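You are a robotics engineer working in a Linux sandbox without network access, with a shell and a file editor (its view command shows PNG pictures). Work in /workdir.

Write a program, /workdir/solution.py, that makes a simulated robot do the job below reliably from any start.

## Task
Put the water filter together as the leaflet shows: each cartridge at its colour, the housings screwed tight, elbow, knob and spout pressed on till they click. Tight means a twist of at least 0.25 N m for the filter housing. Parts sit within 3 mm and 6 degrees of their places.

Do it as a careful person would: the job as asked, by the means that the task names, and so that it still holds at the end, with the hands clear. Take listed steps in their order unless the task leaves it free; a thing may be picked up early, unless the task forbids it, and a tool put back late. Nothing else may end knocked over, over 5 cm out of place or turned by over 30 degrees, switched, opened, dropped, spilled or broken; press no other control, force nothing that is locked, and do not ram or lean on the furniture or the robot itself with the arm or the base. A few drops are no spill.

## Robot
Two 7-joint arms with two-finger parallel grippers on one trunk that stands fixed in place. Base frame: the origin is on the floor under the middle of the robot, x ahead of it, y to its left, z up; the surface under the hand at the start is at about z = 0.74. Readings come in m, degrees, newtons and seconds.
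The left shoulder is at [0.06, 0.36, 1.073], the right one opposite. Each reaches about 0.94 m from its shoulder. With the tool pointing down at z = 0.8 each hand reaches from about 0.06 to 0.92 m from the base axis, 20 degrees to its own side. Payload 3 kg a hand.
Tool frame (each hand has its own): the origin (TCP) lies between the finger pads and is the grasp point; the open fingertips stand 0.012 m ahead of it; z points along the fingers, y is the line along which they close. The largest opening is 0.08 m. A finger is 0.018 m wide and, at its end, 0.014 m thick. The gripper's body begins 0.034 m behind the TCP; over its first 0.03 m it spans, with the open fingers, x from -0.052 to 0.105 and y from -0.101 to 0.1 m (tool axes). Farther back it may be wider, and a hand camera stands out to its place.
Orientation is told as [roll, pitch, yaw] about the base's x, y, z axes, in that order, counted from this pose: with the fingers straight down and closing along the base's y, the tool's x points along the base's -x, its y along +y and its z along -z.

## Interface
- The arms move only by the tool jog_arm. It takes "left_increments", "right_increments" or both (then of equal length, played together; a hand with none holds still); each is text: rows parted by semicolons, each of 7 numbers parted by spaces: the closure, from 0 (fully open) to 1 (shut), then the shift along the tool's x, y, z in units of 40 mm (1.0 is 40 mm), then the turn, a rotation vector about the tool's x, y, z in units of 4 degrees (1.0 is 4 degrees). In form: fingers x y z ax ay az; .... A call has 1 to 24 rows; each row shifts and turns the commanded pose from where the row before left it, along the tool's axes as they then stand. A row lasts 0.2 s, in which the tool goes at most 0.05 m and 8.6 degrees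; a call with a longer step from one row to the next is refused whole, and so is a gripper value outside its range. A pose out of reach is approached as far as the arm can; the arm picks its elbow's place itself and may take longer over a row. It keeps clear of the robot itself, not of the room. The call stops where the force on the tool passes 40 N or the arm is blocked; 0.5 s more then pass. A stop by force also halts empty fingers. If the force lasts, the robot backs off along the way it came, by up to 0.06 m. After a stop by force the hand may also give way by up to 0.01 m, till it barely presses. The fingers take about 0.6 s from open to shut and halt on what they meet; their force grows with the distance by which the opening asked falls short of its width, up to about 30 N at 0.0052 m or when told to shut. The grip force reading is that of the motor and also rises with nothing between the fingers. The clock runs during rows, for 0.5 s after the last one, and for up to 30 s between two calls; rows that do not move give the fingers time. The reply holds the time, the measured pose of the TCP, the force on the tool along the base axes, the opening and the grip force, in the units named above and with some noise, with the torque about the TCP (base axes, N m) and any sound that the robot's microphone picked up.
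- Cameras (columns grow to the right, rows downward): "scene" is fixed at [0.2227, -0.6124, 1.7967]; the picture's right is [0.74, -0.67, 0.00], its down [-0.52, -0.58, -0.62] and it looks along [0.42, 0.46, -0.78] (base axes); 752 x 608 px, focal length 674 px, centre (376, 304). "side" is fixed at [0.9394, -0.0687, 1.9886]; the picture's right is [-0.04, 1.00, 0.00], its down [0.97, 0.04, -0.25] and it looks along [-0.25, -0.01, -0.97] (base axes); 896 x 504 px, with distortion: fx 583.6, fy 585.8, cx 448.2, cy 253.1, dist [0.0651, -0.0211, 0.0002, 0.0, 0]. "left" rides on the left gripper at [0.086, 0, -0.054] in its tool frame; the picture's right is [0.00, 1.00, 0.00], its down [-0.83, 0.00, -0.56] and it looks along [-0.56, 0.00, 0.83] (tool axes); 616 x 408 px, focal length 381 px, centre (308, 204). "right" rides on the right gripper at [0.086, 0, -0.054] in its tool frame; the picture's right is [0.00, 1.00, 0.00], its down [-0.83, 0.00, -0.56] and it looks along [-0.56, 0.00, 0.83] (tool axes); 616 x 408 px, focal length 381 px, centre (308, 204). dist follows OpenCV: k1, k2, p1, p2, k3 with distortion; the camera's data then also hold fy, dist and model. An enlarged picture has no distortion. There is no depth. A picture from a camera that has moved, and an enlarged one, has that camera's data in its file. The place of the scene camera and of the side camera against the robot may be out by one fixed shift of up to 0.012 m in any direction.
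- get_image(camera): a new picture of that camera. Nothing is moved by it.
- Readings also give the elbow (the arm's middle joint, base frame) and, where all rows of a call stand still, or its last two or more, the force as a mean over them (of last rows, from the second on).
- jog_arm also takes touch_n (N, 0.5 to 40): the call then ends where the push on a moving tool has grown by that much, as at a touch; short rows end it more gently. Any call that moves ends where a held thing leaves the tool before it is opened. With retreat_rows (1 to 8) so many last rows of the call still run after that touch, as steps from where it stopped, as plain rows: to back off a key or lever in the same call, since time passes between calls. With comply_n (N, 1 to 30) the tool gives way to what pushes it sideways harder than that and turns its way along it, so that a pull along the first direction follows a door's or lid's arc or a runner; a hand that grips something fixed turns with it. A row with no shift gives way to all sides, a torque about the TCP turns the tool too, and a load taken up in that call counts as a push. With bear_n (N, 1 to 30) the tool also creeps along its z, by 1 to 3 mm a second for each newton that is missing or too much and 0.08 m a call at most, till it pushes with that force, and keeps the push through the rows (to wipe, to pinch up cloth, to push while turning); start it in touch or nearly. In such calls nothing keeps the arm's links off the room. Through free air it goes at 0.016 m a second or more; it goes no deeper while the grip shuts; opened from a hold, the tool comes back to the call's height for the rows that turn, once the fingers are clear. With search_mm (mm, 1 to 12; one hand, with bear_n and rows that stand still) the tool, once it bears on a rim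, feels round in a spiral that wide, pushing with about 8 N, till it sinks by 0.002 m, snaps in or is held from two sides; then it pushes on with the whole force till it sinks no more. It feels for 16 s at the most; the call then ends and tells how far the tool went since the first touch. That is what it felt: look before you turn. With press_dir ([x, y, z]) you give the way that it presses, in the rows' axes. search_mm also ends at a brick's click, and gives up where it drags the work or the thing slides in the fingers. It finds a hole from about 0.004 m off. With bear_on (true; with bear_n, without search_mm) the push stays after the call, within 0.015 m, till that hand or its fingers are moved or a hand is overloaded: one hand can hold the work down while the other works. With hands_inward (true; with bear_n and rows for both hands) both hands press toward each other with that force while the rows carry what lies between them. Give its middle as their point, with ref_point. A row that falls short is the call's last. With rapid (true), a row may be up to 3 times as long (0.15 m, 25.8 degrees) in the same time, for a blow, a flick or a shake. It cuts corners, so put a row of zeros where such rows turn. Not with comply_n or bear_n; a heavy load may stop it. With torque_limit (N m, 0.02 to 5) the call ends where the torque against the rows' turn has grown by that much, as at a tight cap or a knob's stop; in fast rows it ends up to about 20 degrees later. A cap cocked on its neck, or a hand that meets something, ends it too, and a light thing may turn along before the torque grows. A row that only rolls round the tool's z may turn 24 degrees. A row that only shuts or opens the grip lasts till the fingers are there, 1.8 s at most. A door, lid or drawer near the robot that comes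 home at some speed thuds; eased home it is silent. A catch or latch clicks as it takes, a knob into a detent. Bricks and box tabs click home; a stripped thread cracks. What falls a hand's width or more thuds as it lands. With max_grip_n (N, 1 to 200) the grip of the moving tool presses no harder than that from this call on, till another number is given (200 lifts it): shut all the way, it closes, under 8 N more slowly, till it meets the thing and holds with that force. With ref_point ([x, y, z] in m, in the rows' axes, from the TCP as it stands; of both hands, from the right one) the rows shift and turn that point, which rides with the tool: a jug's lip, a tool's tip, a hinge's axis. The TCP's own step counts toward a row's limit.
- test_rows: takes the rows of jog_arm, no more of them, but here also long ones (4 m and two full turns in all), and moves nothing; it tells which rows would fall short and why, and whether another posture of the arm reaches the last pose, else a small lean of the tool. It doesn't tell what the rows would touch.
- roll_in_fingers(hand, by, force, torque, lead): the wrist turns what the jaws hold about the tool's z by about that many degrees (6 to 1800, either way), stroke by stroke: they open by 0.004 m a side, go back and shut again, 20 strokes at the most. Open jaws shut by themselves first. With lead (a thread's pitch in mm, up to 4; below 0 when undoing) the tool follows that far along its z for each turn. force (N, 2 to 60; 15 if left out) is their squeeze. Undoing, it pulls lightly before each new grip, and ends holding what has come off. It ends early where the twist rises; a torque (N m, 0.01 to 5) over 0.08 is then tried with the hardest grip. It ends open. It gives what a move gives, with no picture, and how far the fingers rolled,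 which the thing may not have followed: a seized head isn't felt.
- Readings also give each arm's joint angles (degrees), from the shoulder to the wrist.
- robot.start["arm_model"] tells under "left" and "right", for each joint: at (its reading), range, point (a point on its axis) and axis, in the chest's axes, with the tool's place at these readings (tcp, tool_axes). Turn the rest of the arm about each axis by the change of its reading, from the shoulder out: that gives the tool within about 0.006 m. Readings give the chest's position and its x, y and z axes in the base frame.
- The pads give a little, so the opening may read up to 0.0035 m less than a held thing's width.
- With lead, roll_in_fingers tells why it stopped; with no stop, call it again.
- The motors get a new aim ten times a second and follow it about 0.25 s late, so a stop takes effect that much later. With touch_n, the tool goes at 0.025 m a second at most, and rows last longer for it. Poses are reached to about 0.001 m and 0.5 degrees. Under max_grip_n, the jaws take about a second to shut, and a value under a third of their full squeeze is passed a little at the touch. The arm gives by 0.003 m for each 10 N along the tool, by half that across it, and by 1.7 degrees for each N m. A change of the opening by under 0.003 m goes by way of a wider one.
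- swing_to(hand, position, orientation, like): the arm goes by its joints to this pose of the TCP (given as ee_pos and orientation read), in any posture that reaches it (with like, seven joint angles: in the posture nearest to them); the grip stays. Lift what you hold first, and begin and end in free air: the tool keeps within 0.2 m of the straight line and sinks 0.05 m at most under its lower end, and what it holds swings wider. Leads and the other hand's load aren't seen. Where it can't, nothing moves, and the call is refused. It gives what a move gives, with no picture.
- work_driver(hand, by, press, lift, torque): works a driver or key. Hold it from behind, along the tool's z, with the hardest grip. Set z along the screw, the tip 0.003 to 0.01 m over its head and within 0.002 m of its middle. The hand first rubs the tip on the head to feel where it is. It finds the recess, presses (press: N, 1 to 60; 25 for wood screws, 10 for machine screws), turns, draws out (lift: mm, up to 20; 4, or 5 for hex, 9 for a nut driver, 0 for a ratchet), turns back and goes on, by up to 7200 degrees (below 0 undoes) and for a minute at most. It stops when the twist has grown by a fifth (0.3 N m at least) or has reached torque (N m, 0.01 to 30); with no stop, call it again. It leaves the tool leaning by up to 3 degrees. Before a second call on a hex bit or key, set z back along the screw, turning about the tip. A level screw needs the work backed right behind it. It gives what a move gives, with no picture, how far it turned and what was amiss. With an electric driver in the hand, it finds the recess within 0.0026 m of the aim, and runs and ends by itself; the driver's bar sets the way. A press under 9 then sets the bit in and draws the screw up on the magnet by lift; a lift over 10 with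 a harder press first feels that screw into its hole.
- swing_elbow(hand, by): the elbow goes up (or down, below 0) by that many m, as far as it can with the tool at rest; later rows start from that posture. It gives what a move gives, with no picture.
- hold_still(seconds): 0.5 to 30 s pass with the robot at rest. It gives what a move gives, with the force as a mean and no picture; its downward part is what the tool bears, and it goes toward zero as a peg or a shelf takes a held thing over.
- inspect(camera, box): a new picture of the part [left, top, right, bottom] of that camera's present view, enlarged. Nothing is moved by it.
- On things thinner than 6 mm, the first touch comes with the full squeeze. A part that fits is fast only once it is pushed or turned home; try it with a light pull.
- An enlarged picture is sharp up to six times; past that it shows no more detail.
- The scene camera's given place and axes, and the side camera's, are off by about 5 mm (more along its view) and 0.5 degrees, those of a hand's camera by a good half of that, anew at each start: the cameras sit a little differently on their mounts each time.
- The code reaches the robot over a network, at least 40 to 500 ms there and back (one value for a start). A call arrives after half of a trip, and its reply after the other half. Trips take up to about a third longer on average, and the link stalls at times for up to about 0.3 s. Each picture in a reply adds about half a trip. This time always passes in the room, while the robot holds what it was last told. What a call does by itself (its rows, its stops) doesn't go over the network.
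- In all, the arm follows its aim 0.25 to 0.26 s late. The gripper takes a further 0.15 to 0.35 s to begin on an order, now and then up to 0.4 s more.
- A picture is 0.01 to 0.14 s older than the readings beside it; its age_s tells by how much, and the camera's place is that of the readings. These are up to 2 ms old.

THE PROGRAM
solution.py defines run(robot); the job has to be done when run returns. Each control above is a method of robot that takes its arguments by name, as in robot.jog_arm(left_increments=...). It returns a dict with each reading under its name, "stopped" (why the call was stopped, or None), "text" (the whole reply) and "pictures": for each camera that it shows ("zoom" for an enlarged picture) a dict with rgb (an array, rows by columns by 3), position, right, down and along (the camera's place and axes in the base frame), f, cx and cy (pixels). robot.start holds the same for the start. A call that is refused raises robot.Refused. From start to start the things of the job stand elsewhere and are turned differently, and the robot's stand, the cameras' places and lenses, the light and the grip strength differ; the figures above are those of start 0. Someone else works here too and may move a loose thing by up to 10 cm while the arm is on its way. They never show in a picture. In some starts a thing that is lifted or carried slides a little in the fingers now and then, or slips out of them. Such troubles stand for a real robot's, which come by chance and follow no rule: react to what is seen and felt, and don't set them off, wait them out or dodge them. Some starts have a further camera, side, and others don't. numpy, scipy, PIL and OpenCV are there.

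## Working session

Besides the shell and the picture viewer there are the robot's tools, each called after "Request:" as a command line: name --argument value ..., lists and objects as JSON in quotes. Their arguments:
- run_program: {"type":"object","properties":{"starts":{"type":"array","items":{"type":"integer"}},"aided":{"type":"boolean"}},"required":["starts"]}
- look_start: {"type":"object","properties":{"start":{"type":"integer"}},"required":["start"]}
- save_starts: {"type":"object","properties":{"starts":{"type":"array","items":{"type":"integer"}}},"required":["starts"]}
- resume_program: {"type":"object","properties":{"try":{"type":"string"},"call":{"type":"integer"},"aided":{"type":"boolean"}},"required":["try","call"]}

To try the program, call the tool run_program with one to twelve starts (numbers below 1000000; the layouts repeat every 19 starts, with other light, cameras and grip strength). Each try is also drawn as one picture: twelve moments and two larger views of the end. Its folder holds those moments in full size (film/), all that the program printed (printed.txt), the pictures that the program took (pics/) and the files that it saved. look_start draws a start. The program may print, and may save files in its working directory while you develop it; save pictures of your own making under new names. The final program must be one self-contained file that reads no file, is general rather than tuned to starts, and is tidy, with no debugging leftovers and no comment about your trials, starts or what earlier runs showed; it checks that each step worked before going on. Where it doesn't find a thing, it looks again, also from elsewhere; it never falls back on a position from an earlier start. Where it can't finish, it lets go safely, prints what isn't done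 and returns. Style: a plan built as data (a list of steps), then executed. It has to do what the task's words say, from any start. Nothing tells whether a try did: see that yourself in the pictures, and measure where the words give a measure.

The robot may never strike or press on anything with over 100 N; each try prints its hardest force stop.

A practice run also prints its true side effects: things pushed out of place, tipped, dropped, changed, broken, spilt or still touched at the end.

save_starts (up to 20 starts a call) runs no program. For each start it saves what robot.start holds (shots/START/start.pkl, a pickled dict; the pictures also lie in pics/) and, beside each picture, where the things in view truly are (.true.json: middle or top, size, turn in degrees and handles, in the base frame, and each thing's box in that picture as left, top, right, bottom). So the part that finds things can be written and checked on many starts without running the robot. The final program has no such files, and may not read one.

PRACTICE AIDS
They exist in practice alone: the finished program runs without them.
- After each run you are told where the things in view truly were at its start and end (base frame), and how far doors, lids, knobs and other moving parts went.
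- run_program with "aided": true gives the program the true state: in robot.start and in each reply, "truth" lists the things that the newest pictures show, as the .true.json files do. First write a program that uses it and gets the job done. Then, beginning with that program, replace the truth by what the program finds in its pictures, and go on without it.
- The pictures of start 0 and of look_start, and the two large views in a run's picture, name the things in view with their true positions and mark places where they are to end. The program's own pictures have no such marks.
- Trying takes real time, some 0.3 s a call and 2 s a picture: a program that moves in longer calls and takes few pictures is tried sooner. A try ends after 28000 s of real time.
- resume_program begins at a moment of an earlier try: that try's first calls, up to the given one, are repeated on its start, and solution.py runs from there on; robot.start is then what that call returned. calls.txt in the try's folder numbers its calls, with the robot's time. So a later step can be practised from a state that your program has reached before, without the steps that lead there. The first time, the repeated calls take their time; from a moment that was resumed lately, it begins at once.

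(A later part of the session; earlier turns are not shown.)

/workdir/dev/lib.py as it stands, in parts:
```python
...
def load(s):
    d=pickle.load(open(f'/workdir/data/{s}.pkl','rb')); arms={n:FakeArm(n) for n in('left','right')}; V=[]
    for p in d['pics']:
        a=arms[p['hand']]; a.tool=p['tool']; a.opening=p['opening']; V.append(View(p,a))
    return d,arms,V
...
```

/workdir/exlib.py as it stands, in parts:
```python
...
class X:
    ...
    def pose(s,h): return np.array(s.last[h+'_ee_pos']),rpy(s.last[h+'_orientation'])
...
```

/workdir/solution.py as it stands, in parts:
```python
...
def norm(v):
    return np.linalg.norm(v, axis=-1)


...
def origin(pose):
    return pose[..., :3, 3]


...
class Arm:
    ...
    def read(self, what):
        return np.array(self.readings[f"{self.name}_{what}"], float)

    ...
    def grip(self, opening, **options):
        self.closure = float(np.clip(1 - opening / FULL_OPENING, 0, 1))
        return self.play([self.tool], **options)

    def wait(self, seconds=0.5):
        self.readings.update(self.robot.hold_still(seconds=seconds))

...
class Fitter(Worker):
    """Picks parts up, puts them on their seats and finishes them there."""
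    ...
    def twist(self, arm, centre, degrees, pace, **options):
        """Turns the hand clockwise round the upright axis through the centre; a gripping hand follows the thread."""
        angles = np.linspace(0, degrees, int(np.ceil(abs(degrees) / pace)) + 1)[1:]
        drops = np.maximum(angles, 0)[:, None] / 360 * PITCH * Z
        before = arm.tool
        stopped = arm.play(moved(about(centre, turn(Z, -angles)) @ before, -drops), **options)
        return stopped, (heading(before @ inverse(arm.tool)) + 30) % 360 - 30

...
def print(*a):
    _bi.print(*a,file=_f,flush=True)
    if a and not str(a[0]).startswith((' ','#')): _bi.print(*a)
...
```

```bash
cd /workdir; cat > dev/lg <<'E'
#!/bin/bash
# lg RUN FROM_PATTERN_STEP [TO_STEP] : compact log
awk -v a="# STEP $2 " -v b="# STEP ${3:-99} " 'index($0,a)==1{p=1} index($0,b)==1{p=0} p' /workdir/runs/$1/log.txt | sed -E "s/ +/ /g; s/jog_a //; s/\[ /[/g; s/, /,/g; s/'//g; s/stopped in row ([0-9]+) \((left|right) hand\): /r\1 /; s/; the commanded pose.*//"
E
chmod +x dev/lg; dev/lg 014_start6 6 9 | cut -c1-190 | head -90
```

```text
# STEP 6 housing screwed tight over the white cartridge at call 155 real 330s cpu 41s
# LEG housing [646.6 -371.3 802.6] tilt 0 -> home right p0 a-10 t10 r-0/-150 c0.0
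 156 t236 l (14,0.00) [350.3 399.9 1120.8] [0.2,-0.1,-0.2] F [-0.7,0.1,0.7] M [0.01,0.02,-0.01] w 0.08 
 157 t238 swing l {by: 0.027109904570003174} [350.3 399.6 1120.9] [0.2,0.0,-0.1] F [0.0,0.5,1.1] M [0.0,0.02,-0.05] w 0.08 
 158 t238 l (1,0.00) [350.7 400.2 1123.7] [0.2,-0.1,-0.1] F [0.8,0.9,-0.5] M [-0.03,-0.02,-0.01] w 0.08 
 159 t241 r (9,0.00) [655. -369.5 893.7] [-0.2,9.9,-0.2] F [0.0,-0.4,-0.4] M [0.03,0.03,0.01] w 0.0799 
 160 get_image right pic 43
 161 t242 r (3,0.00) [655.3 -372.1 893.8] [0.0,10.2,0.3] F [0.1,0.01,0.33] M [0.0,0.01,0.01] w 0.0799 
 162 inspect right [122.0,93.0,512.0,351.0] pic 44
# watch housing [646.5 -371.6 748.5] err [-0.5 0.3 0.2] tilt 0.0/0 hd 0/-99.0
 163 t244 r (3,0.15) [653.2 -371.1 887.8] [0.5,9.9,-0.2] F [0.1,-0.17,0.07] M [0.02,0.0,-0.01] w 0.067 
 164 t246 r (1,0.15) {touch_n: 8} [649. -371.1 859. ] [-0.2,9.8,0.2] F [-0.7,-0.2,0.4] M [0.01,0.01,-0.03] w 0.067 
 165 t247 r (1,0.15) {touch_n: 8} [648. -372.8 853. ] [-0.2,9.8,0.2] F [0.0,-0.4,0.6] M [-0.03,0.02,0.03] w 0.067 
 166 t248 r (1,0.15) {touch_n: 8} [646.9 -372.6 849.3] [-0.1,10.1,-0.1] F [1.2,0.5,-0.2] M [0.01,0.01,0.03] w 0.067 
 167 t249 r (1,1.00) {max_grip_n: 200} [647. -372.4 848.8] [-0.1,10.1,-0.1] F [-0.03,0.21,-0.02] M [0.0,0.0,0.02] w 0.0547 
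 168 t251 r (3,1.00) {touch_n: 10} [646.8 -373. 877.8] [-0.1,10.1,-0.1] F [-0.3,0.3,-1.4] M [0.04,0.03,0.01] w 0.0547 
 169 t252 r (3,1.00) [646.1 -373.2 979.8] [-0.1,10.1,-0.1] F [-0.6,-0.3,-1.5] M [-0.01,-0.03,-0.02] w 0.0547 
 170 t258 r (24,1.00) [735.4 14.5 982. ] [-3.9,7.4,-173.7] F [0.0,0.0,-0.3] M [-0.05,0.01,-0.01] w 0.0542 
 171 t259 r (4,1.00) [744.7 63.2 981.1] [-0.1,9.5,-149.6] F [0.9,0.0,-0.7] M [-0.01,0.04,0.04] w 0.0544 
 172 t261 swing r {by: 0.03746848215935672} [744.6 63.5 981.9] [-0.1,9.5,-149.6] F [0.5,1.5,-0.1] M [-0.02,-0.03,0.02] w 0.0545 
 173 get_image right pic 45
# load housing dtool [0.7 1. -0.3] [-0.6 0. -0.7] sup 0.56 err [0.3 0.7 0.7] tilt 0.9/1 hd -149/108.0
# base True [0.1 1.2 -0.1] 0.08 sup 0.66 err [-0. 3.1 17.2] tilt 0.1/0 hd 0/-90.0
 174 t263 r (2,1.00) [744.4 63.5 979.5] [-0.6,10.4,-150.7] F [-1.0,0.5,-0.2] M [0.0,0.01,0.02] w 0.0545 
 175 t265 r (8,1.00) [743.8 62.8 917.9] [-1.0,10.1,-150.8] F [-0.02,-0.04,-1.13] M [0.0,0.01,-0.03] w 0.0545 
 176 inspect right [137.0,105.0,490.0,338.0] pic 46
# load housing dtool [0. 0. -0.] [-0. -0.1 -0. ] sup 0.66 err [0.7 -0.1 0.8] tilt 0.2/0 hd -150/107.0
# base True [-0.3 -0.4 -0.1] 0.19 sup 0.70 err [-0.3 2.7 17.1] tilt 0.1/0 hd 0/-90.0
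 177 t267 r (1,1.00) {touch_n: 4} [744.3 63.1 913.4] [-0.8,9.6,-150.7] F [-0.3,-0.1,0.5] M [-0.01,0.05,0.02] w 0.0545 
 178 t268 r (1,1.00) {touch_n: 4} [743.9 62.9 908.6] [-1.1,10.0,-150.3] F [0.2,-1.1,-0.4] M [0.0,0.0,0.0] w 0.0545 
 179 t269 r (1,1.00) {touch_n: 4} [743.7 64.1 903.8] [-0.7,10.1,-150.7] F [1.1,1.1,-0.6] M [-0.01,0.01,-0.01] w 0.0545 
 180 t269 r (1,1.00) {touch_n: 4} [744.4 62.7 899.9] [-0.8,10.1,-150.7] F [0.1,0.1,-1.1] M [-0.02,0.02,0.01] w 0.0545 
 181 t270 r (1,1.00) {touch_n: 4} [743.2 63.9 894.8] [-0.8,10.1,-150.6] F [-0.3,-0.1,-0.9] M [-0.02,-0.03,0.03] w 0.0545 
 182 t271 r (2,1.00) {touch_n: 3} [744.2 63. 888.9] [-0.7,10.1,-150.7] F [0.8,-1.1,1.7] M [0.06,0.01,0.0] w 0.0545 ["r2 TOUCH
 183 inspect right [150.0,122.0,477.0,338.0] pic 47
# load housing dtool [0.2 0.2 0.3] [-0.1 0.1 -0.1] sup 0.73 err [0.4 0.9 0.6] tilt 0.2/0 hd -150/107.0
# base True [0.9 0.2 -0. ] 0.49 sup 0.73 err [-0.4 3. 17.1] tilt 0.1/0 hd 0/-90.0
 184 t273 r (1,1.00) {touch_n: 4} [744.2 63. 888.9] [-0.7,10.1,-150.7] F [-0.3,-1.9,2.1] M [-0.01,0.06,-0.03] w 0.0545 
 185 t275 r (1,0.16) [744.1 63. 888.9] [-0.7,10.2,-150.7] F [0.16,-0.23,0.11] M [-0.03,-0.01,0.01] w 0.0663 
 186 t276 r (4,0.16) [737.7 59.2 930.8] [-0.7,10.2,-150.7] F [0.3,0.8,-0.3] M [0.03,0.04,0.01] w 0.0663 
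 187 t278 r (3,0.00) [737.7 59.3 931. ] [-0.7,10.2,-150.7] F [0.0,-0.09,0.12] M [0.0,0.01,0.02] w 0.0802 
 188 inspect right [105.0,90.0,521.0,366.0] pic 48
# watch housing [745.2 64.3 787.5] err [0.4 1.2 -0.7] tilt 0.2/0 hd 0/107.0
# carried housing (array([0.3,0.1,47.3]),True)
 189 t284 r (24,0.00) [391.3 -349. 1104.5] [-0.1,-1.0,23.2] F [0.8,0.0,-0.4] M [-0.01,-0.02,0.01] w 0.0802 
 190 t286 r (4,0.00) [351.5 -398.7 1124.4] [0.0,-0.1,0.2] F [0.4,-1.0,-0.4] M [-0.01,0.03,0.0] w 0.0802 
 191 t286 r (1,0.00) [350.3 -400.7 1122.1] [0.0,-0.1,0.2] F [-0.5,0.0,-0.1] M [0.01,0.07,0.0] w 0.0802 
 192 t290 l (14,0.00) [746.4 62.7 931.6] [0.4,0.1,100.4] F [0.1,-0.2,0.0] M [-0.02,0.0,-0.02] w 0.08 
 193 get_image left pic 49
# base True [-0.1 -1.4 -0. ] 0.36 sup 0.83 err [-0.5 1.6 17.1] tilt 0.1/0 hd 0/-90.0
 194 t291 l (3,0.00) [745.8 63.4 933.2] [0.0,-0.3,100.4] F [0.01,0.24,0.01] M [0.01,0.0,-0.02] w 0.08 
 195 t293 l (3,0.15) [744.3 62.2 927.6] [0.0,0.3,100.4] F [-0.1,-0.2,0.23] M [0.03,-0.01,0.0] w 0.0683 
 196 t294 l (1,0.15) {touch_n: 8} [746.2 63. 898.3] [0.1,0.3,100.4] F [-0.9,-0.9,-0.9] M [0.03,-0.02,-0.03] w 0.0683 
 197 t295 l (1,0.15) {touch_n: 8} [745.9 64. 892.8] [0.1,-0.4,100.4] F [0.0,-0.2,-0.2] M [0.03,-0.01,-0.01] w 0.0683 
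 198 t296 l (1,0.15) {touch_n: 8} [745.4 63.7 887.2] [0.1,0.0,100.4] F [0.2,0.5,0.3] M [-0.03,-0.02,0.01] w 0.0683 
 199 t300 l (1,1.00) {max_grip_n: 5} [745.2 63.5 887.5] [0.1,0.0,100.4] F [0.07,0.06,0.12] M [-0.02,0.0,0.02] w 0.0557 
 200 t304 l (17,1.00) {rapid: True,torque_limit: 0.12} [744.9 64.5 884.7] [0.0,0.0,120.2] F [-0.1,-0.7,2.1] M [0.01,0.05,-0.01] w 0.0554 
 201 t305 l (1,0.15) [744.8 64.5 884.5] [0.0,0.0,120.2] F [0.12,-0.17,0.66] M [-0.01,0.01,-0.01] w 0.0679 
 202 t308 l (1,0.15) {rapid: True} [744.1 63.4 883.8] [-0.1,0.1,100.3] F [0.0,0.7,0.5] M [-0.01,-0.01,0.0] w 0.0679 
 203 t308 l (1,0.15) [745.7 63. 887.6] [0.3,-0.2,100.7] F [-0.6,-1.0,-0.4] M [0.05,0.0,-0.03] w 0.0679 
 204 t312 l (1,1.00) {max_grip_n: 5} [745.6 63.2 887.7] [0.2,-0.1,100.6] F [0.05,-0.12,-0.03] M [-0.03,0.02,0.01] w 0.055 
 205 t314 l (17,1.00) {rapid: True,torque_limit: 0.12} [745.4 63.2 888.2] [0.1,0.0,100.1] F [-0.3,-1.4,1.7] M [-0.05,-0.06,-0.01] w 0.0546 [left hand out of reach,approached as far as the ar
 206 t315 l (1,1.00) {max_grip_n: 200} [745.4 63.2 888.2] [0.0,0.0,100.1] F [-0.21,-0.59,0.54] M [-0.01,-0.02,-0.04] w 0.0545 
 207 t317 l (6,1.00) [745.3 63.2 888.2] [0.0,0.0,100.1] F [3.67,-2.38,0.17] M [0.0,0.04,-0.05] w 0.0545 
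 208 t318 l (6,1.00) [745.3 63.2 888.2] [0.0,0.0,100.1] F [3.66,-2.13,0.18] M [0.04,0.01,0.01] w 0.0545 
 209 t320 l (6,1.00) [745.3 63.2 888.2] [0.0,0.0,100.1] F [3.45,-2.26,-0.16] M [0.03,0.03,0.01] w 0.0545 
 210 t322 l (6,1.00) [745.3 63.2 888.2] [0.0,0.0,100.1] F [3.44,-2.17,0.13] M [0.02,0.01,-0.01] w 0.0545 
 211 t324 l (6,1.00) [745.3 63.2 888.2] [0.0,0.0,100.1] F [3.76,-2.17,0.18] M [0.03,-0.02,0.01] w 0.0545 
 212 t326 l (6,1.00) [745.3 63.2 888.2] [0.0,0.0,100.1] F [3.63,-2.24,0.26] M [0.01,0.02,0.01] w 0.0545 
 213 t327 l (6,1.00) [745.3 63.2 888.2] [0.0,0.0,100.1] F [3.27,-1.98,-0.04] M [-0.03,0.02,-0.04] w 0.0545 
 214 t329 l (6,1.00) [745.3 63.2 888.2] [0.0,0.0,100.1] F [3.47,-2.1,-0.09] M [-0.02,0.03,-0.01] w 0.0545 
 215 t331 l (1,0.15) [745.4 63.2 888.2] [0.0,0.0,100.1] F [0.26,0.03,0.27] M [0.01,-0.01,-0.03] w 0.0681 
 216 t332 l (1,0.15) {rapid: True} [744.2 63.7 887.8] [0.1,0.0,100.1] F [-0.7,-0.5,-0.2] M [0.03,-0.02,-0.01] w 0.0681 
 217 t332 l (1,0.15) [744.2 63.6 887.8] [0.1,0.0,100.1] F [-0.1,0.2,-0.1] M [-0.02,0.0,-0.01] w 0.0681 
 218 t336 l (1,1.00) {max_grip_n: 5} [745.2 63.9 887.5] [0.0,0.0,100.2] F [0.38,-0.1,0.17] M [0.02,-0.02,0.0] w 0.055 
 219 t336 l (17,1.00) {rapid: True,torque_limit: 0.12} [745.2 63.9 887.5] [0.0,0.0,100.2] F [0.5,0.1,0.1] M [-0.01,0.0,0.04] w 0.055 [left hand out of reach,approached as far as the arm can:
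 220 t338 l (1,1.00) {max_grip_n: 200} [745.2 63.9 887.5] [0.0,0.0,99.8] F [0.05,-0.2,0.35] M [-0.01,-0.01,-0.05] w 0.0543 
 221 t340 l (6,1.00) [745.2 63.9 887.5] [0.0,0.1,99.9] F [3.6,-2.07,-0.16] M [-0.01,0.09,0.0] w 0.0543 
 222 t341 l (6,1.00) [745.2 63.9 887.5] [0.0,0.1,99.9] F [3.54,-2.11,-0.19] M [-0.04,0.05,-0.01] w 0.0544 
 223 t343 l (6,1.00) [745.2 63.9 887.5] [0.0,0.1,99.9] F [3.48,-1.83,-0.23] M [-0.02,0.05,0.01] w 0.0544 
 224 t345 l (6,1.00) [745.1 63.9 887.5] [0.0,0.1,99.9] F [3.47,-2.2,0.1] M [-0.01,0.02,0.0] w 0.0544 
 225 t347 l (6,1.00) [745.1 63.9 887.5] [0.0,0.1,99.9] F [3.62,-1.88,0.32] M [-0.01,0.02,-0.04] w 0.0544 
 226 t348 l (6,1.00) [745.1 63.9 887.5] [0.0,0.1,99.9] F [3.59,-1.97,0.13] M [-0.02,0.04,0.0] w 0.0544 
 227 t350 l (6,1.00) [745.1 63.9 887.5] [0.0,0.1,99.9] F [3.64,-1.89,-0.38] M [0.0,0.02,0.01] w 0.0544 
 228 t352 l (6,1.00) [745.1 63.9 887.5] [0.0,0.1,99.9] F [3.69,-1.78,-0.15] M [-0.03,0.03,0.0] w 0.0544 
 229 t353 l (1,0.15) [744.1 64.5 887.8] [0.0,0.1,99.9] F [1.04,-0.8,-0.54] M [0.03,0.01,-0.02] w 0.0684 
 230 t354 l (1,0.15) {rapid: True} [744.1 64.5 887.7] [0.0,0.1,100.4] F [0.3,0.6,0.5] M [-0.01,-0.03,0.02] w 0.0684 
 231 t355 l (1,0.15) [746. 63.4 887.6] [0.1,0.0,100.4] F [-0.3,0.0,0.6] M [0.01,0.03,-0.04] w 0.0684 
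 232 t358 l (1,1.00) {max_grip_n: 5} [745.3 63.1 887.8] [0.0,0.1,100.4] F [-0.32,0.06,-0.04] M [0.02,-0.01,-0.03] w 0.0547 
 233 t359 l (17,1.00) {rapid: True,torque_limit: 0.12} [745.3 63.1 887.8] [0.0,0.1,100.4] F [0.2,0.3,-0.2] M [-0.01,-0.02,0.0] w 0.0547 [left hand out of reach,approached as far as the arm c
```

```bash
cd /workdir; dev/lg 014_start6 6 9 | cut -c1-170 | tail -32; echo; dev/lg 014_start2 6 9 | grep -A70 "carried" | cut -c1-150 | tail -62 | grep -v "(1,0.15)\|max_grip_n: 5"
```

```text
 440 t703 l (6,1.00) [744.9 63.3 881.8] [0.0,0.1,100.0] F [1.92,-5.15,0.55] M [0.33,-0.99,0.03] w 0.054 
 441 t705 l (6,1.00) [744.9 63.4 881.8] [0.0,0.1,100.0] F [1.91,-4.64,0.67] M [0.32,0.25,0.06] w 0.054 
 442 t707 l (6,1.00) [744.9 63.5 881.8] [0.1,0.1,100.0] F [1.5,-4.43,0.25] M [-0.39,0.85,-0.01] w 0.054 
 443 t708 l (6,1.00) [744.9 63.5 881.8] [0.1,0.1,100.0] F [1.54,-4.69,0.74] M [-0.17,-0.79,-0.06] w 0.054 
 444 t710 l (6,1.00) [744.8 63.7 881.7] [0.1,0.1,100.0] F [1.3,-4.37,0.4] M [0.37,-0.98,0.06] w 0.054 
 445 t712 l (6,1.00) [744.8 63.7 881.7] [0.1,0.1,100.0] F [1.74,-4.53,0.5] M [-0.17,0.83,0.03] w 0.054 
 446 t713 l (1,0.15) [745.4 64.8 881.9] [0.1,0.1,100.0] F [-0.04,-1.43,0.28] M [0.0,-0.01,0.0] w 0.068 
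 447 t714 l (1,0.15) {rapid: True} [745.3 64.4 882.2] [0.0,0.2,100.0] F [-0.6,-0.9,-0.6] M [0.01,-0.01,-0.01] w 0.068 
 448 t715 l (1,0.15) [745. 63.9 881.3] [0.0,0.2,100.5] F [-0.3,0.3,0.7] M [0.01,0.03,0.0] w 0.068 
 449 t716 l (1,0.00) [745. 63.8 881.2] [0.0,0.2,100.5] F [0.15,-0.1,-0.08] M [-0.03,0.01,0.0] w 0.08 
 450 t717 l (4,0.00) [744.8 62.5 925.5] [0.0,0.2,100.5] F [-0.1,-0.3,0.3] M [-0.01,-0.01,-0.02] w 0.08 
 451 t718 l (3,0.00) [744.9 62.8 925.6] [0.0,0.2,100.5] F [0.24,0.2,0.05] M [0.01,-0.02,0.0] w 0.08 
 452 inspect left [89.0,60.0,521.0,346.0] pic 54
# watch housing [744.9 64.6 779.2] err [-0.4 -0.5 -0.1] tilt 0.3/0 hd 0/145.0
 453 t724 l (24,0.00) [744.9 63.6 926.2] [0.1,-0.1,-75.4] F [-0.5,-0.3,-0.3] M [0.01,-0.03,0.01] w 0.08 
 454 t730 l (23,0.00) [746. 63.1 925.4] [0.0,0.4,100.3] F [0.6,0.0,-0.5] M [0.03,0.03,0.01] w 0.08 
 455 get_image left pic 55
# base True [0. 0.8 -0. ] 0.75 sup 0.85 err [0.8 2.1 17. ] tilt 0.1/0 hd 1/-89.0
 456 t731 l (3,0.00) [745.1 65.1 923.8] [0.4,-0.1,100.8] F [-0.18,0.0,0.6] M [-0.01,0.02,0.0] w 0.08 
 457 t732 l (3,0.15) [745.1 65.3 919.5] [-0.3,-0.1,100.8] F [0.09,0.11,-0.03] M [-0.03,0.03,-0.05] w 0.0678 
 458 t734 l (1,0.15) {touch_n: 8} [745.1 64.3 889.7] [0.2,-0.1,100.7] F [-0.5,-0.2,-1.1] M [0.02,0.0,-0.03] w 0.0678 
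 459 t735 l (1,0.15) {touch_n: 8} [745.5 64.3 883.9] [0.2,-0.1,100.7] F [-0.4,0.1,-0.2] M [0.03,0.0,-0.01] w 0.0678 
 460 t736 l (1,0.15) {touch_n: 8} [744.9 64.7 879.9] [0.2,-0.1,100.7] F [-0.4,0.4,0.7] M [0.01,0.0,-0.02] w 0.0678 
 461 t740 l (1,1.00) {max_grip_n: 5} [745. 63.9 879.8] [0.2,-0.1,100.7] F [-0.8,-0.21,0.61] M [0.01,-0.01,-0.01] w 0.0542 
 462 t741 l (17,1.00) {rapid: True,torque_limit: 0.12} [745. 65.3 879.6] [0.0,-0.3,52.7] F [-0.2,-1.3,-0.3] M [0.02,-0.05,-0.01] w 0.0542 [r4 the torque grew by the amoun
 463 t742 l (1,1.00) {max_grip_n: 200} [744.3 65.5 879.6] [0.0,0.0,53.1] F [-1.28,0.94,1.31] M [0.75,0.81,0.64] w 0.0538 
 464 t744 l (6,1.00) [745.5 65.6 879.6] [0.0,0.0,52.0] F [-2.27,1.47,0.84] M [-0.57,-0.7,0.51] w 0.054 
 465 t745 l (1,0.17) [744.9 64.5 879.9] [0.0,0.0,50.4] F [0.1,0.68,-0.36] M [0.04,0.0,0.01] w 0.0659 
 466 t747 l (4,0.17) [744.4 65. 923.8] [0.0,0.0,50.4] F [-0.8,-0.4,-0.8] M [0.04,-0.01,0.02] w 0.0659 
 467 t748 l (3,0.00) [744.4 65. 923.9] [0.0,0.0,50.4] F [0.33,-0.2,0.25] M [0.01,-0.03,0.01] w 0.0794 
 468 inspect left [91.0,58.0,520.0,342.0] pic 56
# watch housing [745.1 64.9 778.5] err [-0.1 0.1 -0.7] tilt 0.3/0 hd 1/97.0

 179 t276 l (18,1.00) {rapid: True,torque_limit: 0.12} [694.5 214.4 883.6] [-0.2,0.1,129.9] F [0.6,-2.1,1.4] M [-0.02,0.0,-0.03] w 0.0559 
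 184 t286 l (18,1.00) {rapid: True,torque_limit: 0.12} [694.1 215.6 887.3] [0.0,0.1,100.1] F [1.2,-1.5,2.6] M [-0.02,-0.05,0.04] w 0.0542 [left hand o
 185 t287 l (1,1.00) {max_grip_n: 200} [694.1 215.6 887.3] [0.0,0.0,99.6] F [0.46,-0.74,0.62] M [0.01,-0.02,-0.04] w 0.0537 
 186 t289 l (6,1.00) [694.2 215.6 887.3] [0.0,-0.1,99.6] F [0.22,-0.23,0.12] M [0.08,-0.04,-0.01] w 0.0537 
 187 t291 l (6,1.00) [694.2 215.6 887.3] [0.0,-0.1,99.6] F [0.1,0.04,0.04] M [0.06,0.01,0.04] w 0.0537 
 188 t293 l (6,1.00) [694.2 215.6 887.3] [0.0,-0.1,99.6] F [-0.12,0.32,-0.21] M [0.07,0.01,-0.01] w 0.0537 
 189 t295 l (6,1.00) [694.2 215.6 887.3] [0.0,-0.1,99.6] F [0.03,0.01,0.27] M [0.05,-0.01,0.0] w 0.0537 
 190 t297 l (6,1.00) [694.2 215.6 887.3] [0.0,-0.1,99.6] F [0.03,0.47,0.01] M [0.06,0.04,0.0] w 0.0537 
 191 t298 l (6,1.00) [694.2 215.6 887.3] [0.0,-0.1,99.6] F [-0.05,0.11,0.2] M [0.03,0.0,0.01] w 0.0537 
 192 t300 l (6,1.00) [694.2 215.6 887.3] [0.0,-0.1,99.6] F [0.12,-0.14,0.09] M [0.04,-0.01,0.02] w 0.0537 
 193 t302 l (6,1.00) [694.2 215.6 887.3] [0.0,-0.1,99.6] F [0.17,-0.09,-0.22] M [0.09,0.01,0.07] w 0.0537 
 198 t308 l (18,1.00) {rapid: True,torque_limit: 0.12} [694.4 214.5 886.6] [0.3,0.2,99.7] F [1.2,1.7,0.1] M [0.0,0.03,-0.04] w 0.0555 [left hand out o
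 199 t310 l (1,1.00) {max_grip_n: 200} [694.5 214.5 886.6] [0.3,0.2,99.8] F [0.22,0.1,-0.03] M [-0.05,0.02,0.02] w 0.0552 
 200 t312 l (6,1.00) [694.4 214.5 886.6] [0.2,0.2,99.7] F [1.83,-2.48,-0.12] M [0.03,0.0,0.0] w 0.0552 
 201 t314 l (6,1.00) [694.4 214.5 886.6] [0.3,0.2,99.8] F [1.66,-2.1,-0.08] M [0.01,-0.02,0.03] w 0.0552 
 202 t316 l (6,1.00) [694.4 214.5 886.6] [0.3,0.2,99.8] F [1.48,-2.2,-0.12] M [0.02,0.0,0.06] w 0.0552 
 203 t317 l (6,1.00) [694.4 214.5 886.6] [0.3,0.2,99.8] F [1.64,-1.99,-0.05] M [0.06,0.02,0.03] w 0.0552 
 204 t319 l (6,1.00) [694.4 214.5 886.6] [0.3,0.2,99.8] F [1.57,-1.89,0.25] M [0.0,0.0,0.03] w 0.0552 
 205 t321 l (6,1.00) [694.4 214.5 886.6] [0.3,0.2,99.8] F [1.61,-2.25,0.11] M [0.0,0.01,0.03] w 0.0552 
 206 t323 l (6,1.00) [694.4 214.5 886.6] [0.3,0.2,99.8] F [1.52,-2.17,-0.17] M [0.02,0.02,0.0] w 0.0552 
 207 t325 l (6,1.00) [694.4 214.5 886.6] [0.3,0.2,99.8] F [1.66,-1.96,0.19] M [0.01,-0.01,0.01] w 0.0552 
 212 t332 l (18,1.00) {rapid: True,torque_limit: 0.12} [694.5 213.6 886.2] [0.1,0.3,99.7] F [-0.8,0.7,0.3] M [-0.04,0.02,-0.03] w 0.0556 [left hand ou
 213 t333 l (1,1.00) {max_grip_n: 200} [694.5 213.6 886.2] [0.1,0.3,99.7] F [-0.22,-0.03,0.14] M [-0.01,-0.01,0.02] w 0.0556 
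 214 t335 l (6,1.00) [694.5 213.6 886.2] [0.1,0.2,99.7] F [-0.13,-0.28,0.23] M [0.07,0.0,0.02] w 0.0556 
 215 t337 l (6,1.00) [694.5 213.6 886.2] [0.1,0.2,99.7] F [-0.11,0.08,0.05] M [0.01,0.02,-0.01] w 0.0556 
 216 t339 l (6,1.00) [694.5 213.6 886.2] [0.1,0.2,99.7] F [0.11,0.22,0.13] M [0.01,0.03,0.0] w 0.0556 
 217 t341 l (6,1.00) [694.5 213.6 886.2] [0.1,0.2,99.7] F [0.09,0.01,0.35] M [0.06,0.0,0.0] w 0.0556 
 218 t343 l (6,1.00) [694.5 213.6 886.2] [0.1,0.2,99.7] F [-0.37,0.13,0.11] M [0.02,0.05,0.02] w 0.0556 
 219 t345 l (6,1.00) [694.5 213.6 886.2] [0.1,0.3,99.7] F [0.12,0.06,0.15] M [0.01,0.02,0.01] w 0.0556 
 220 t347 l (6,1.00) [694.5 213.6 886.2] [0.1,0.3,99.7] F [-0.12,-0.02,0.02] M [0.07,0.0,-0.03] w 0.0556 
 221 t348 l (6,1.00) [694.5 213.6 886.2] [0.1,0.3,99.7] F [0.24,0.18,0.18] M [0.04,0.03,0.01] w 0.0556 
 226 t355 l (18,1.00) {rapid: True,torque_limit: 0.12} [694.5 213.5 885.7] [0.1,0.2,99.4] F [-3.1,-1.9,2.3] M [0.03,0.01,-0.03] w 0.0542 [left hand ou
 227 t357 l (1,1.00) {max_grip_n: 200} [694.5 213.5 885.7] [0.1,0.2,99.5] F [-3.64,-0.2,2.11] M [0.04,-0.02,-0.03] w 0.0534 
 228 t359 l (6,1.00) [694.5 213.6 885.7] [0.1,0.1,99.5] F [-1.51,-2.99,2.29] M [0.07,0.07,-0.07] w 0.0534 
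 229 t360 l (6,1.00) [694.5 213.6 885.7] [0.1,0.1,99.5] F [-1.2,-2.67,2.51] M [0.07,-0.01,-0.02] w 0.0534 
 230 t362 l (6,1.00) [694.5 213.6 885.7] [0.1,0.1,99.5] F [-1.49,-2.96,2.32] M [0.04,0.06,0.03] w 0.0534 
 231 t364 l (6,1.00) [694.5 213.6 885.7] [0.1,0.1,99.5] F [-1.16,-2.93,2.26] M [0.09,0.03,-0.02] w 0.0534 
 232 t366 l (6,1.00) [694.5 213.6 885.7] [0.1,0.1,99.5] F [-1.57,-2.96,2.32] M [0.04,0.02,-0.01] w 0.0534 
 233 t368 l (6,1.00) [694.5 213.6 885.7] [0.1,0.1,99.5] F [-1.35,-3.1,2.29] M [0.06,-0.01,-0.05] w 0.0534 
 234 t370 l (6,1.00) [694.5 213.6 885.7] [0.1,0.1,99.5] F [-1.42,-2.96,2.36] M [0.04,0.07,-0.02] w 0.0534 
 235 t372 l (6,1.00) [694.5 213.6 885.7] [0.1,0.1,99.5] F [-1.29,-2.7,2.45] M [0.07,0.07,-0.03] w 0.0534 
```

```bash
cd /workdir; dev/lg 014_start6 9 | cut -c1-175 | grep -v "get_image\|inspect\|swing\|touch_n: 8} .*w 0.0.... $" | awk '/# LEG/{p=1;print;next} /^#/||/^[a-z]/||/TOUCH|sound|click|\(4,1.00\)|touch_n: 3/{print}' | head -100
```

```text
# STEP 9 strainer in the inlet at call 468 real 1189s cpu 48s
# LEG strainer [600.9 -459.7 762.8] tilt 0 -> home right p0 a30 t30 r130/-9 c0.4
# watch strainer [600.8 -460.1 748.3] err [-0.2 -0.1 0.3] tilt 0.0/0 hd -0/24.0
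# load strainer dtool [0.1 -0. 0.2] [0. 0.9 -0.1] sup 0.76 err [0.8 0.4 0.2] tilt 1.1/1 hd -139/-115.0
# base True [-0.2 0.5 0.2] 0.36 sup 0.75 err [-0.4 1.6 17.2] tilt 0.1/0 hd 0/-90.0
# load strainer dtool [0. -0.1 -0. ] [0.1 0.2 -0.2] sup 0.77 err [0.9 0. 0.7] tilt 0.3/1 hd -140/-116.0
# base True [0.1 -0.6 0.2] 0.22 sup 0.79 err [-0.3 1.1 17.4] tilt 0.1/0 hd 0/-90.0
 493 t787 r (2,1.00) {touch_n: 3} [673.2 80.1 815.1] [0.2,-31.0,-9.8] F [0.6,-0.3,-0.3] M [-0.02,-0.01,0.03] w 0.0124 
# load strainer dtool [0.3 0. -0.1] [0. 0.2 -0.1] sup 0.77 err [0.3 -0.5 -0.4] tilt 0.3/1 hd -139/-116.0
# base True [0.8 -0.2 0.1] -0.13 sup 0.71 err [0.5 0.9 17.4] tilt 0.1/0 hd -0/-90.0
# watch strainer [675.3 80. 775. ] err [-1.3 0.1 1. ] tilt 2.5/0 hd -139/-116.0
# carried strainer (array([4.4,2.5,34.3]),np.False_)
# LEG strainer [674.7 80.1 789. ] tilt 2 -> home right p0 a30 t32 r-9/-20 c0.8
# watch strainer [677.5 79.7 774.3] err [0.8 -0.2 0.3] tilt 3.1/0 hd -139/-116.0
# load strainer dtool [-0.2 -0. 0. ] [0. 1.5 -0. ] sup 0.81 err [0.3 -0.6 -0.1] tilt 1.7/3 hd -150/-127.0
# base True [-1.1 0.4 0. ] 0.35 sup 0.77 err [-0.6 1.3 17.4] tilt 0.1/0 hd 0/-90.0
# load strainer dtool [-0. -0.1 -0. ] [0. 0.4 -0.1] sup 0.79 err [0.3 -0.6 0.4] tilt 0.5/1 hd -150/-126.0
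# base True [0.1 0.2 -0. ] 0.35 sup 0.77 err [-0.6 1.4 17.4] tilt 0.1/0 hd 0/-90.0
 521 t818 r (2,1.00) {touch_n: 3} [671.6 81.3 815.4] [-0.4,-32.2,-19.5] F [0.1,-0.8,0.3] M [0.0,0.02,-0.02] w 0.0118 
# load strainer dtool [2.9 0.1 -1.3] [0. 5. -0.] sup 0.77 err [-1.6 0.8 -0. ] tilt 4.9/1 hd -150/-126.0
# base True [-0.4 -0.2 0. ] 0.18 sup 0.70 err [-1. 1.2 17.4] tilt 0.1/0 hd 0/-90.0
# load strainer dtool [-2.7 -0.1 1.2] [0. -4.9 -0.1] sup 0.80 err [0.4 0.2 0.3] tilt 0.5/1 hd -150/-126.0
# base True [0.6 0. 0.1] 0.31 sup 0.77 err [-0.3 1.2 17.5] tilt 0.1/0 hd 0/-90.0
 530 t827 r (2,1.00) {touch_n: 3} [672.2 81.3 816.5] [0.1,-31.9,-20.2] F [-0.1,0.9,-0.6] M [0.01,-0.01,-0.02] w 0.0118 
# load strainer dtool [0.2 -0. -0.1] [-0. 0. 0.] sup 0.77 err [0.3 0.4 0.5] tilt 0.3/1 hd -150/-127.0
# base True [-0.5 -0.2 -0.1] 0.20 sup 0.71 err [-0.8 1. 17.4] tilt 0.1/0 hd 0/-90.0
# watch strainer [675.7 79.8 774.7] err [-1.9 0.9 0.7] tilt 2.5/0 hd 0/-126.0
# carried strainer (array([2.1,2.6,34. ]),True)
# STEP 10 elbow clicked onto the inlet at call 536 real 1300s cpu 57s
# LEG elbow [656.3 -254.5 770.3] tilt 0 -> home right p0 a-30 t30 r52/120 c0.9
# watch elbow [648.4 -258.4 748.7] err [-0.2 0.7 0.1] tilt 0.0/0 hd 22/-158.0
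# load elbow dtool [-0.1 0.1 -0.2] [-0.1 -0.5 -0.2] sup 0.84 err [-0.3 -0.2 0.1] tilt 0.6/0 hd 90/-90.0
# base True [0.8 0.4 0. ] 0.56 sup 0.74 err [-0.1 1.4 17.4] tilt 0.1/0 hd 1/-90.0
# load elbow dtool [-0. -0. -0.1] [0. 0. 0.3] sup 0.81 err [-0.1 0.2 0.9] tilt 0.1/1 hd 90/-90.0
# base True [-0.1 0.3 0. ] 0.67 sup 0.84 err [-0.2 1.8 17.4] tilt 0.1/0 hd 1/-90.0
 560 t866 r (2,1.00) {touch_n: 3} [676. 81.1 816.3] [0.3,29.9,120.8] F [0.6,0.6,-0.9] M [0.0,0.01,0.03] w 0.029 
# load elbow dtool [0. 0. 0.] [-0. -0. -0.] sup 0.86 err [-0.4 -0.4 0.2] tilt 0.4/1 hd 91/-90.0
# base True [-0.2 -0.2 0. ] 0.67 sup 0.88 err [-0.4 1.6 17.4] tilt 0.1/0 hd 1/-90.0
 562 t868 r (2,1.00) {touch_n: 4} [676.3 80.5 805.4] [0.1,29.8,120.7] F [-3.6,-1.1,0.0] M [0.28,-0.27,-0.01] w 0.029 [heard: snap,"r2 TOUCH
 563 t869 r (4,1.00) [676.3 80.5 805.4] [0.0,29.9,120.7] F [-4.53,-3.91,5.59] M [0.14,-0.1,-0.06] w 0.029 
# load elbow dtool [-0.1 0. -0.2] [-0. -0.4 -0. ] sup 0.79 err [-0.1 0.1 0.5] tilt 0.6/0 hd 91/-90.0
# base True [-0.2 0.1 0. ] 0.64 sup 0.87 err [-0.6 1.7 17.4] tilt 0.1/0 hd 1/-90.0
 565 t872 r (4,1.00) [676.3 80.5 805.4] [-0.1,29.9,120.7] F [-6.31,-5.19,9.42] M [0.11,-0.11,-0.03] w 0.029 
# load elbow dtool [0. 0. -0.] [-0. -0.1 -0.1] sup 0.79 err [-0.1 0.1 0.5] tilt 0.6/0 hd 91/-90.0
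# base True [0. 0. 0.] 0.61 sup 0.87 err [-0.5 1.7 17.4] tilt 0.1/0 hd 1/-90.0
 567 t874 r (4,1.00) [676.3 80.6 805.4] [-0.1,30.0,120.6] F [-8.32,-7.68,15.04] M [0.01,0.03,0.08] w 0.029 
# load elbow dtool [0. 0. -0.] [-0. -0.1 -0. ] sup 0.80 err [-0.1 0.1 0.5] tilt 0.6/0 hd 91/-90.0
# base True [-0.1 -0.1 0. ] 0.59 sup 0.87 err [-0.6 1.6 17.4] tilt 0.1/0 hd 1/-90.0
 569 t876 r (4,1.00) [676.3 80.6 805.4] [-0.1,30.1,120.6] F [-10.67,-9.63,20.87] M [0.16,0.31,0.07] w 0.029 
# load elbow dtool [0. -0. -0.1] [0. -0. 0.1] sup 0.81 err [-0.1 0.1 0.6] tilt 0.6/0 hd 91/-90.0
# base True [-0.1 -0. 0. ] 0.57 sup 0.87 err [-0.7 1.6 17.4] tilt 0.1/0 hd 1/-90.0
 571 t877 r (2,1.00) {touch_n: 4} [676.3 80.6 805.4] [-0.1,30.1,120.6] F [-0.9,-2.6,3.2] M [0.02,-0.02,-0.02] w 0.029 ["r1 TOUCH
# watch elbow [677. 79.6 784. ] err [0. 0.7 9.4] tilt 0.4/0 hd 88/-90.0
# carried elbow (array([0.3,0.5,43.3]),np.True_)
# STEP 11 knob clicked onto its stem at call 576 real 1378s cpu 63s
# LEG knob [709.3 -235.5 760.6] tilt 0 -> home right p0 a0 t0 r-70/31 c0.0
# watch knob [709.2 -236. 748.7] err [-0.8 1. 0.4] tilt 0.0/0 hd 90/-79.0
# load knob dtool [-1. 0.1 -0.2] [-0.1 -2.8 -0. ] sup 0.70 err [-0.4 0. -0.1] tilt 3.2/0 hd -170/21.0
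# base True [0.1 -0.1 -0. ] 0.47 sup 0.77 err [-0.6 1.5 17.4] tilt 0.1/0 hd 0/-90.0
# load knob dtool [-0.3 0.1 -0.3] [-0.1 -1.1 -0. ] sup 0.64 err [-0.4 0.1 0.2] tilt 1.0/3 hd -169/22.0
# base True [-0.2 0.3 0. ] 0.44 sup 0.79 err [-0.7 1.8 17.5] tilt 0.1/0 hd 0/-90.0
 599 t916 r (2,1.00) {touch_n: 3} [678.9 -20.5 808.4] [-0.2,4.0,30.7] F [1.1,2.2,0.4] M [0.04,-0.05,0.02] w 0.029 
# load knob dtool [0. -0. 0.] [0. -0.1 0. ] sup 0.66 err [0.1 0.2 0.9] tilt 0.2/4 hd -169/22.0
# base True [0.1 0. 0. ] 0.45 sup 0.64 err [-0.6 1.8 17.5] tilt 0.1/0 hd 0/-90.0
 601 t918 r (2,1.00) {touch_n: 4} [678.7 -20.5 797.6] [-0.1,3.9,30.8] F [-1.0,-0.7,-0.5] M [0.18,-0.08,0.04] w 0.029 [heard: snap,"r2 TOUCH
 602 t920 r (4,1.00) [678.7 -20.5 797.5] [0.2,3.9,30.8] F [-2.26,-1.17,3.92] M [0.27,0.11,-0.03] w 0.029 
# load knob dtool [0.1 0. 0.2] [-0.1 -0.3 -0. ] sup 0.56 err [-0.3 0.1 0.8] tilt 0.5/3 hd -169/22.0
# base False [0. 0. 0.] 0.45 sup 0.00 err [-0.6 1.8 17.5] tilt 0.1/0 hd 0/-90.0
 604 t922 r (4,1.00) [678.7 -20.4 797.4] [0.3,3.9,30.8] F [-6.63,-2.79,10.02] M [0.32,0.05,0.0] w 0.029 
# load knob dtool [0.1 0. -0.1] [-0.1 0.1 -0. ] sup 0.58 err [-0.3 0.2 0.7] tilt 0.6/3 hd -169/21.0
# base False [0. 0. 0.] 0.45 sup 0.00 err [-0.6 1.8 17.5] tilt 0.1/0 hd 0/-90.0
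 606 t924 r (4,1.00) [678.7 -20.4 797.3] [0.2,3.8,30.8] F [-10.12,-4.31,15.99] M [0.21,0.1,0.04] w 0.029 
# load knob dtool [0. 0.1 -0.1] [-0.1 0. -0. ] sup 0.61 err [-0.3 -0.8 0.7] tilt 0.6/3 hd -169/21.0
# base False [0. 0. 0.] 0.45 sup 0.00 err [-0.6 1.8 17.5] tilt 0.1/0 hd 0/-90.0
 608 t926 r (4,1.00) [678.7 -20.3 797.2] [0.0,3.7,30.8] F [-10.81,-6.33,21.21] M [0.17,0.04,0.03] w 0.029 
# load knob dtool [0.1 0. -0.1] [-0.1 0.1 -0. ] sup 0.60 err [-0.4 -0.7 0.7] tilt 0.5/3 hd -169/21.0
# base False [0. 0. 0.] 0.45 sup 0.00 err [-0.6 1.8 17.5] tilt 0.1/0 hd 0/-90.0
 610 t928 r (2,1.00) {touch_n: 4} [678.4 -20.4 797.2] [-0.1,3.9,30.8] F [-1.4,-0.4,-0.4] M [0.13,-0.11,0.04] w 0.029 ["r2 TOUCH
# watch knob [678.3 -19.3 775.7] err [0.4 1.5 -2.6] tilt 0.6/0 hd -169/20.0
# carried knob (array([1.1,0.6,34.9]),True)
# STEP 12 spout clicked onto its post at call 615 real 1456s cpu 68s
# LEG spout [856.1 -271.7 759.7] tilt 94 -> seat right p1 a60 t34 r-97/130 c6.1
# watch spout [840. -198.7 764.4] err [0.9 3.3 1.7] tilt 95.0/94 hd -4/-8.0
 628 t953 r (4,1.00) [829.9 -260. 948.9] [3.8,34.6,-95.8] F [-0.4,1.0,-0.3] M [0.05,-0.01,0.02] w 0.0001 
spout clicked onto its post: the spout slipped out
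# LEG spout [858.9 -271.9 755.5] tilt 92 -> seat right p1 a60 t32 r-98/130 c6.3
# watch spout [842.5 -199.2 751.4] err [0.5 2.7 -6.4] tilt 92.5/94 hd 0/-7.0
 645 t983 r (1,0.72) {touch_n: 8} [832.2 -266.2 766.3] [8.9,32.1,-93.0] F [-1.5,-0.1,1.5] M [-0.02,0.01,-0.01] w 0.0216 ["r1 TOUCH
spout clicked onto its post: reaching: r1 the force on the tool changed by as much as was asked
spout clicked onto its post: no grasp reaches it
spout clicked onto its post: no grasp reaches it
spout clicked onto its post: no grasp reaches it
spout clicked onto its post: no grasp reaches it
spout clicked onto its post: no grasp reaches it
spout clicked onto its post: no grasp reaches it
Not done: spout clicked onto its post
# END real 1516s cpu 74s pics 97
```

```bash
cd /workdir; cat > dev/exp.sh <<'E'
#!/bin/bash
# exp.sh FILE : library + experiment
cd /workdir; cat src/*.py $1 > solution.py
E
chmod +x dev/exp.sh; cat > /tmp/e1.py <<'E'
import pickle
def run(robot):
    S=pickle.load(open('/workdir/runs/014_start6/start.pkl','rb')); S.update({k:v for k,v in robot.start.items() if k!='pictures'})
    class P:
        start=S; Refused=robot.Refused
        def __getattr__(s,n): return getattr(robot,n)
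    f=Fitter(P()); a=f.arms[0]; c=origin(a.tool)
    def tr():
        T=robot.get_image(camera='scene')['truth']
        return [(t['name'][:6],t['yaw']) for t in T if norm(np.array(t['centre'][:2])-[.73,.03])<.07 and t['name'][0] in 'fw']
    def ms():
        o=[]
        for i in range(3): a.wait(); o.append(a.read('moment').tolist())
        return o
    print(tr())
    for g,deg in (2,60),(3,20),(5,12),(8,10),(12,8),(20,6),(200,6):
        a.grip(0,max_grip_n=g); print('grip',g,a.read('grip_force'),a.opening,a.read('moment'))
        for k in range(2):
            st=f.twist(a,c,deg/2,4,rest=3); print('  ',st,ms(),tr(),[l for l in a.readings['text'].split('\n') if 'ound' in l])
    print(a.readings['text'])
E
dev/exp.sh /tmp/e1.py; sed -n 459,463p runs/014_start6/calls.txt | cut -c1-100
```

```text
459 734.9 s jog_arm
460 735.7 s jog_arm
461 739.5 s jog_arm
462 740.9 s jog_arm
463 742.3 s jog_arm
```

Request:
resume_program --try "014_start6" --call 460 --aided true

```text
start 6: the program ran to its end; ended at 819 s after 78 calls; force stops 0; side effects: wf housing0 is still touched; picture: runs/015_start6/film.png
truly, at the start (base frame, m): sealing ring middle [0.616, 0.22, 0.76], turned 92.0 degrees; sediment cartridge middle [0.807, 0.386, 0.795], turned 85.0 degrees; sealing ring middle [0.711, 0.223, 0.76], turned 92.0 degrees; carbon cartridge middle [0.579, 0.376, 0.795], turned -91.0 degrees; sealing ring middle [0.806, 0.226, 0.76], turned 92.0 degrees; mineral cartridge middle [0.68, 0.366, 0.795], turned 167.0 degrees; thimble strainer middle [0.601, -0.46, 0.762], turned 24.0 degrees; filter housing middle [0.647, -0.372, 0.802], turned -99.0 degrees; filter housing middle [0.738, -0.535, 0.767], turned -168.0 degrees; filter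 housing middle [0.831, -0.428, 0.802], turned -166.0 degrees; inlet elbow middle [0.656, -0.256, 0.77], turned -158.0 degrees; tap knob middle [0.71, -0.237, 0.76], turned -79.0 degrees; swivel spout middle [0.854, -0.275, 0.758], turned -8.0 degrees; cartridge board middle [0.709, 0.278, 0.75], turned -88.0 degrees; water filter base middle [0.717, -0.022, 0.768], turned -90.0 degrees; housing board middle [0.711, -0.327, 0.754], turned -82.0 degrees
truly, at the end (base frame, m): sealing ring middle [0.616, 0.22, 0.76], turned 92.0 degrees; sediment cartridge middle [0.746, 0.063, 0.822], turned 44.0 degrees; sealing ring middle [0.746, 0.063, 0.776], turned 80.0 degrees; carbon cartridge middle [0.579, 0.376, 0.795], turned -91.0 degrees; sealing ring middle [0.806, 0.226, 0.76], turned 92.0 degrees; mineral cartridge middle [0.68, 0.366, 0.795], turned 167.0 degrees; thimble strainer middle [0.601, -0.46, 0.762], turned 24.0 degrees; filter housing middle [0.746, 0.064, 0.833], turned 94.0 degrees; filter housing middle [0.738, -0.535, 0.767], turned -168.0 degrees; filter housing middle [0.831, -0.428, 0.802], turned -166.0 degrees; inlet elbow middle [0.656, -0.256, 0.77], turned -158.0 degrees; tap knob middle [0.71, -0.237, 0.76], turned -79.0 degrees; swivel spout middle [0.854, -0.275, 0.758], turned -8.0 degrees; water filter base middle [0.718, -0.021, 0.768], turned -90.0 degrees; cartridge board middle [0.709, 0.278, 0.75], turned -88.0 degrees; leaflet middle [0.994, -0.057, 0.873], turned -90.0 degrees
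.09], [-0.07, -0.02, 0.14]] [('filter', 101.0), ('water ', -89.0)] []
grip 5 3.6 0.0549 [-0.04  0.01  0.12]
   (None, np.float64(5.899999999999999)) [[-0.08, -0.02, 0.24], [-0.06, -0.05, 0.02], [-0.15, -0.08, 0.07]] [('filter', 100.0), ('water ', -89.0)] []
   (None, np.float64(5.899999999999999)) [[0.01, 0.05, 0.04], [-0.08, 0.01, 0.05], [-0.1, 0.02, 0.07]] [('filter', 100.0), ('water ', -89.0)] []
grip 8 7.2 0.0559 [ 0.06 -0.01  0.03]
   (None, np.float64(5.0998254671191035)) [[-0.18, -0.05, -0.03], [0.09, 0.0, 0.04], [-0.05, -0.01, 0.18]] [('filter', 100.0), ('water ', -89.0)] []
   (None, np.float64(4.600000000000001)) [[-0.14, -0.06, -0.12], [0.18, 0.05, -0.05], [-0.19, -0.1, -0.09]] [('filter', 100.0), ('water ', -89.0)] []
grip 12 11.5 0.0547 [0.1  0.02 0.22]
   (None, np.float64(3.899912733493096)) [[0.06, 0.12, 0.04], [0.12, 0.08, 0.0], [0.04, -0.13, 0.11]] [('filter', 100.0), ('water ', -89.0)] []
   (None, np.float64(3.0)) [[-0.04, -0.04, 0.4], [0.24, -0.11, 0.33], [0.23, -0.03, 0.48]] [('filter', 99.0), ('water ', -89.0)] []
grip 20 18.6 0.0545 [ 0.57 -0.27  0.47]
   (None, np.float64(1.9000000000000021)) [[0.04, 0.05, 0.79], [0.05, 0.07, 0.73], [0.08, 0.08, 0.61]] [('filter', 97.0), ('water ', -89.0)] []
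   (None, np.float64(2.6000000000000014)) [[0.07, 0.09, 0.74], [-0.06, -0.07, 0.66], [-0.06, -0.15, 0.5]] [('filter', 97.0), ('water ', -89.0)] []
grip 200 37.5 0.055 [ 0.97 -0.51  0.81]
   (None, np.float64(1.6001745328808958)) [[-0.7, 0.37, 0.05], [1.0, -0.42, 0.92], [1.05, -0.42, 0.79]] [('filter', 95.0), ('water ', -90.0)] []
   (None, np.float64(2.400087266506908)) [[0.96, -0.26, 0.78], [0.8, -0.48, 0.69], [0.32, -0.23, 0.79]] [('filter', 94.0), ('water ', -90.0)] []
time: 818.7
left_ee_pos: [0.7453, 0.0644, 0.8797]
left_orientation: [-0.4, 0.0, -20.7]
left_wrist_force: [-1.1, 0.8, -3.6]
left_mean force: [0.8, -0.17, -3.02]
left_moment: [0.32, -0.23, 0.79]
left_grip_width: 0.0554
left_grip_force: 37.8
left_joint angles: [17.1, 48.3, 8.7, 74.5, -7.3, 57.7, 6.1]
left_elbow: [0.3336, 0.2619, 1.2214]
right_ee_pos: [0.351, -0.4007, 1.1228]
right_orientation: [-0.1, -0.1, 0.2]
right_wrist_force: [-0.8, -0.1, -0.1]
right_mean force: [0.01, -0.36, 0.12]
right_moment: [-0.01, 0.01, 0.0]
right_grip_width: 0.0799
right_grip_force: 0.1
right_joint angles: [-7.9, -49.6, -0.1, 153.4, -0.1, 76.1, -8.1]
right_elbow: [-0.1235, -0.3326, 1.3403]
chest position: [0.0002, -0.0001, 1.0731]
chest axes: [[1.0, 0.0, -0.0001], [0.0, 1.0, 0.0], [0.0001, 0.0, 1.0]]
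```

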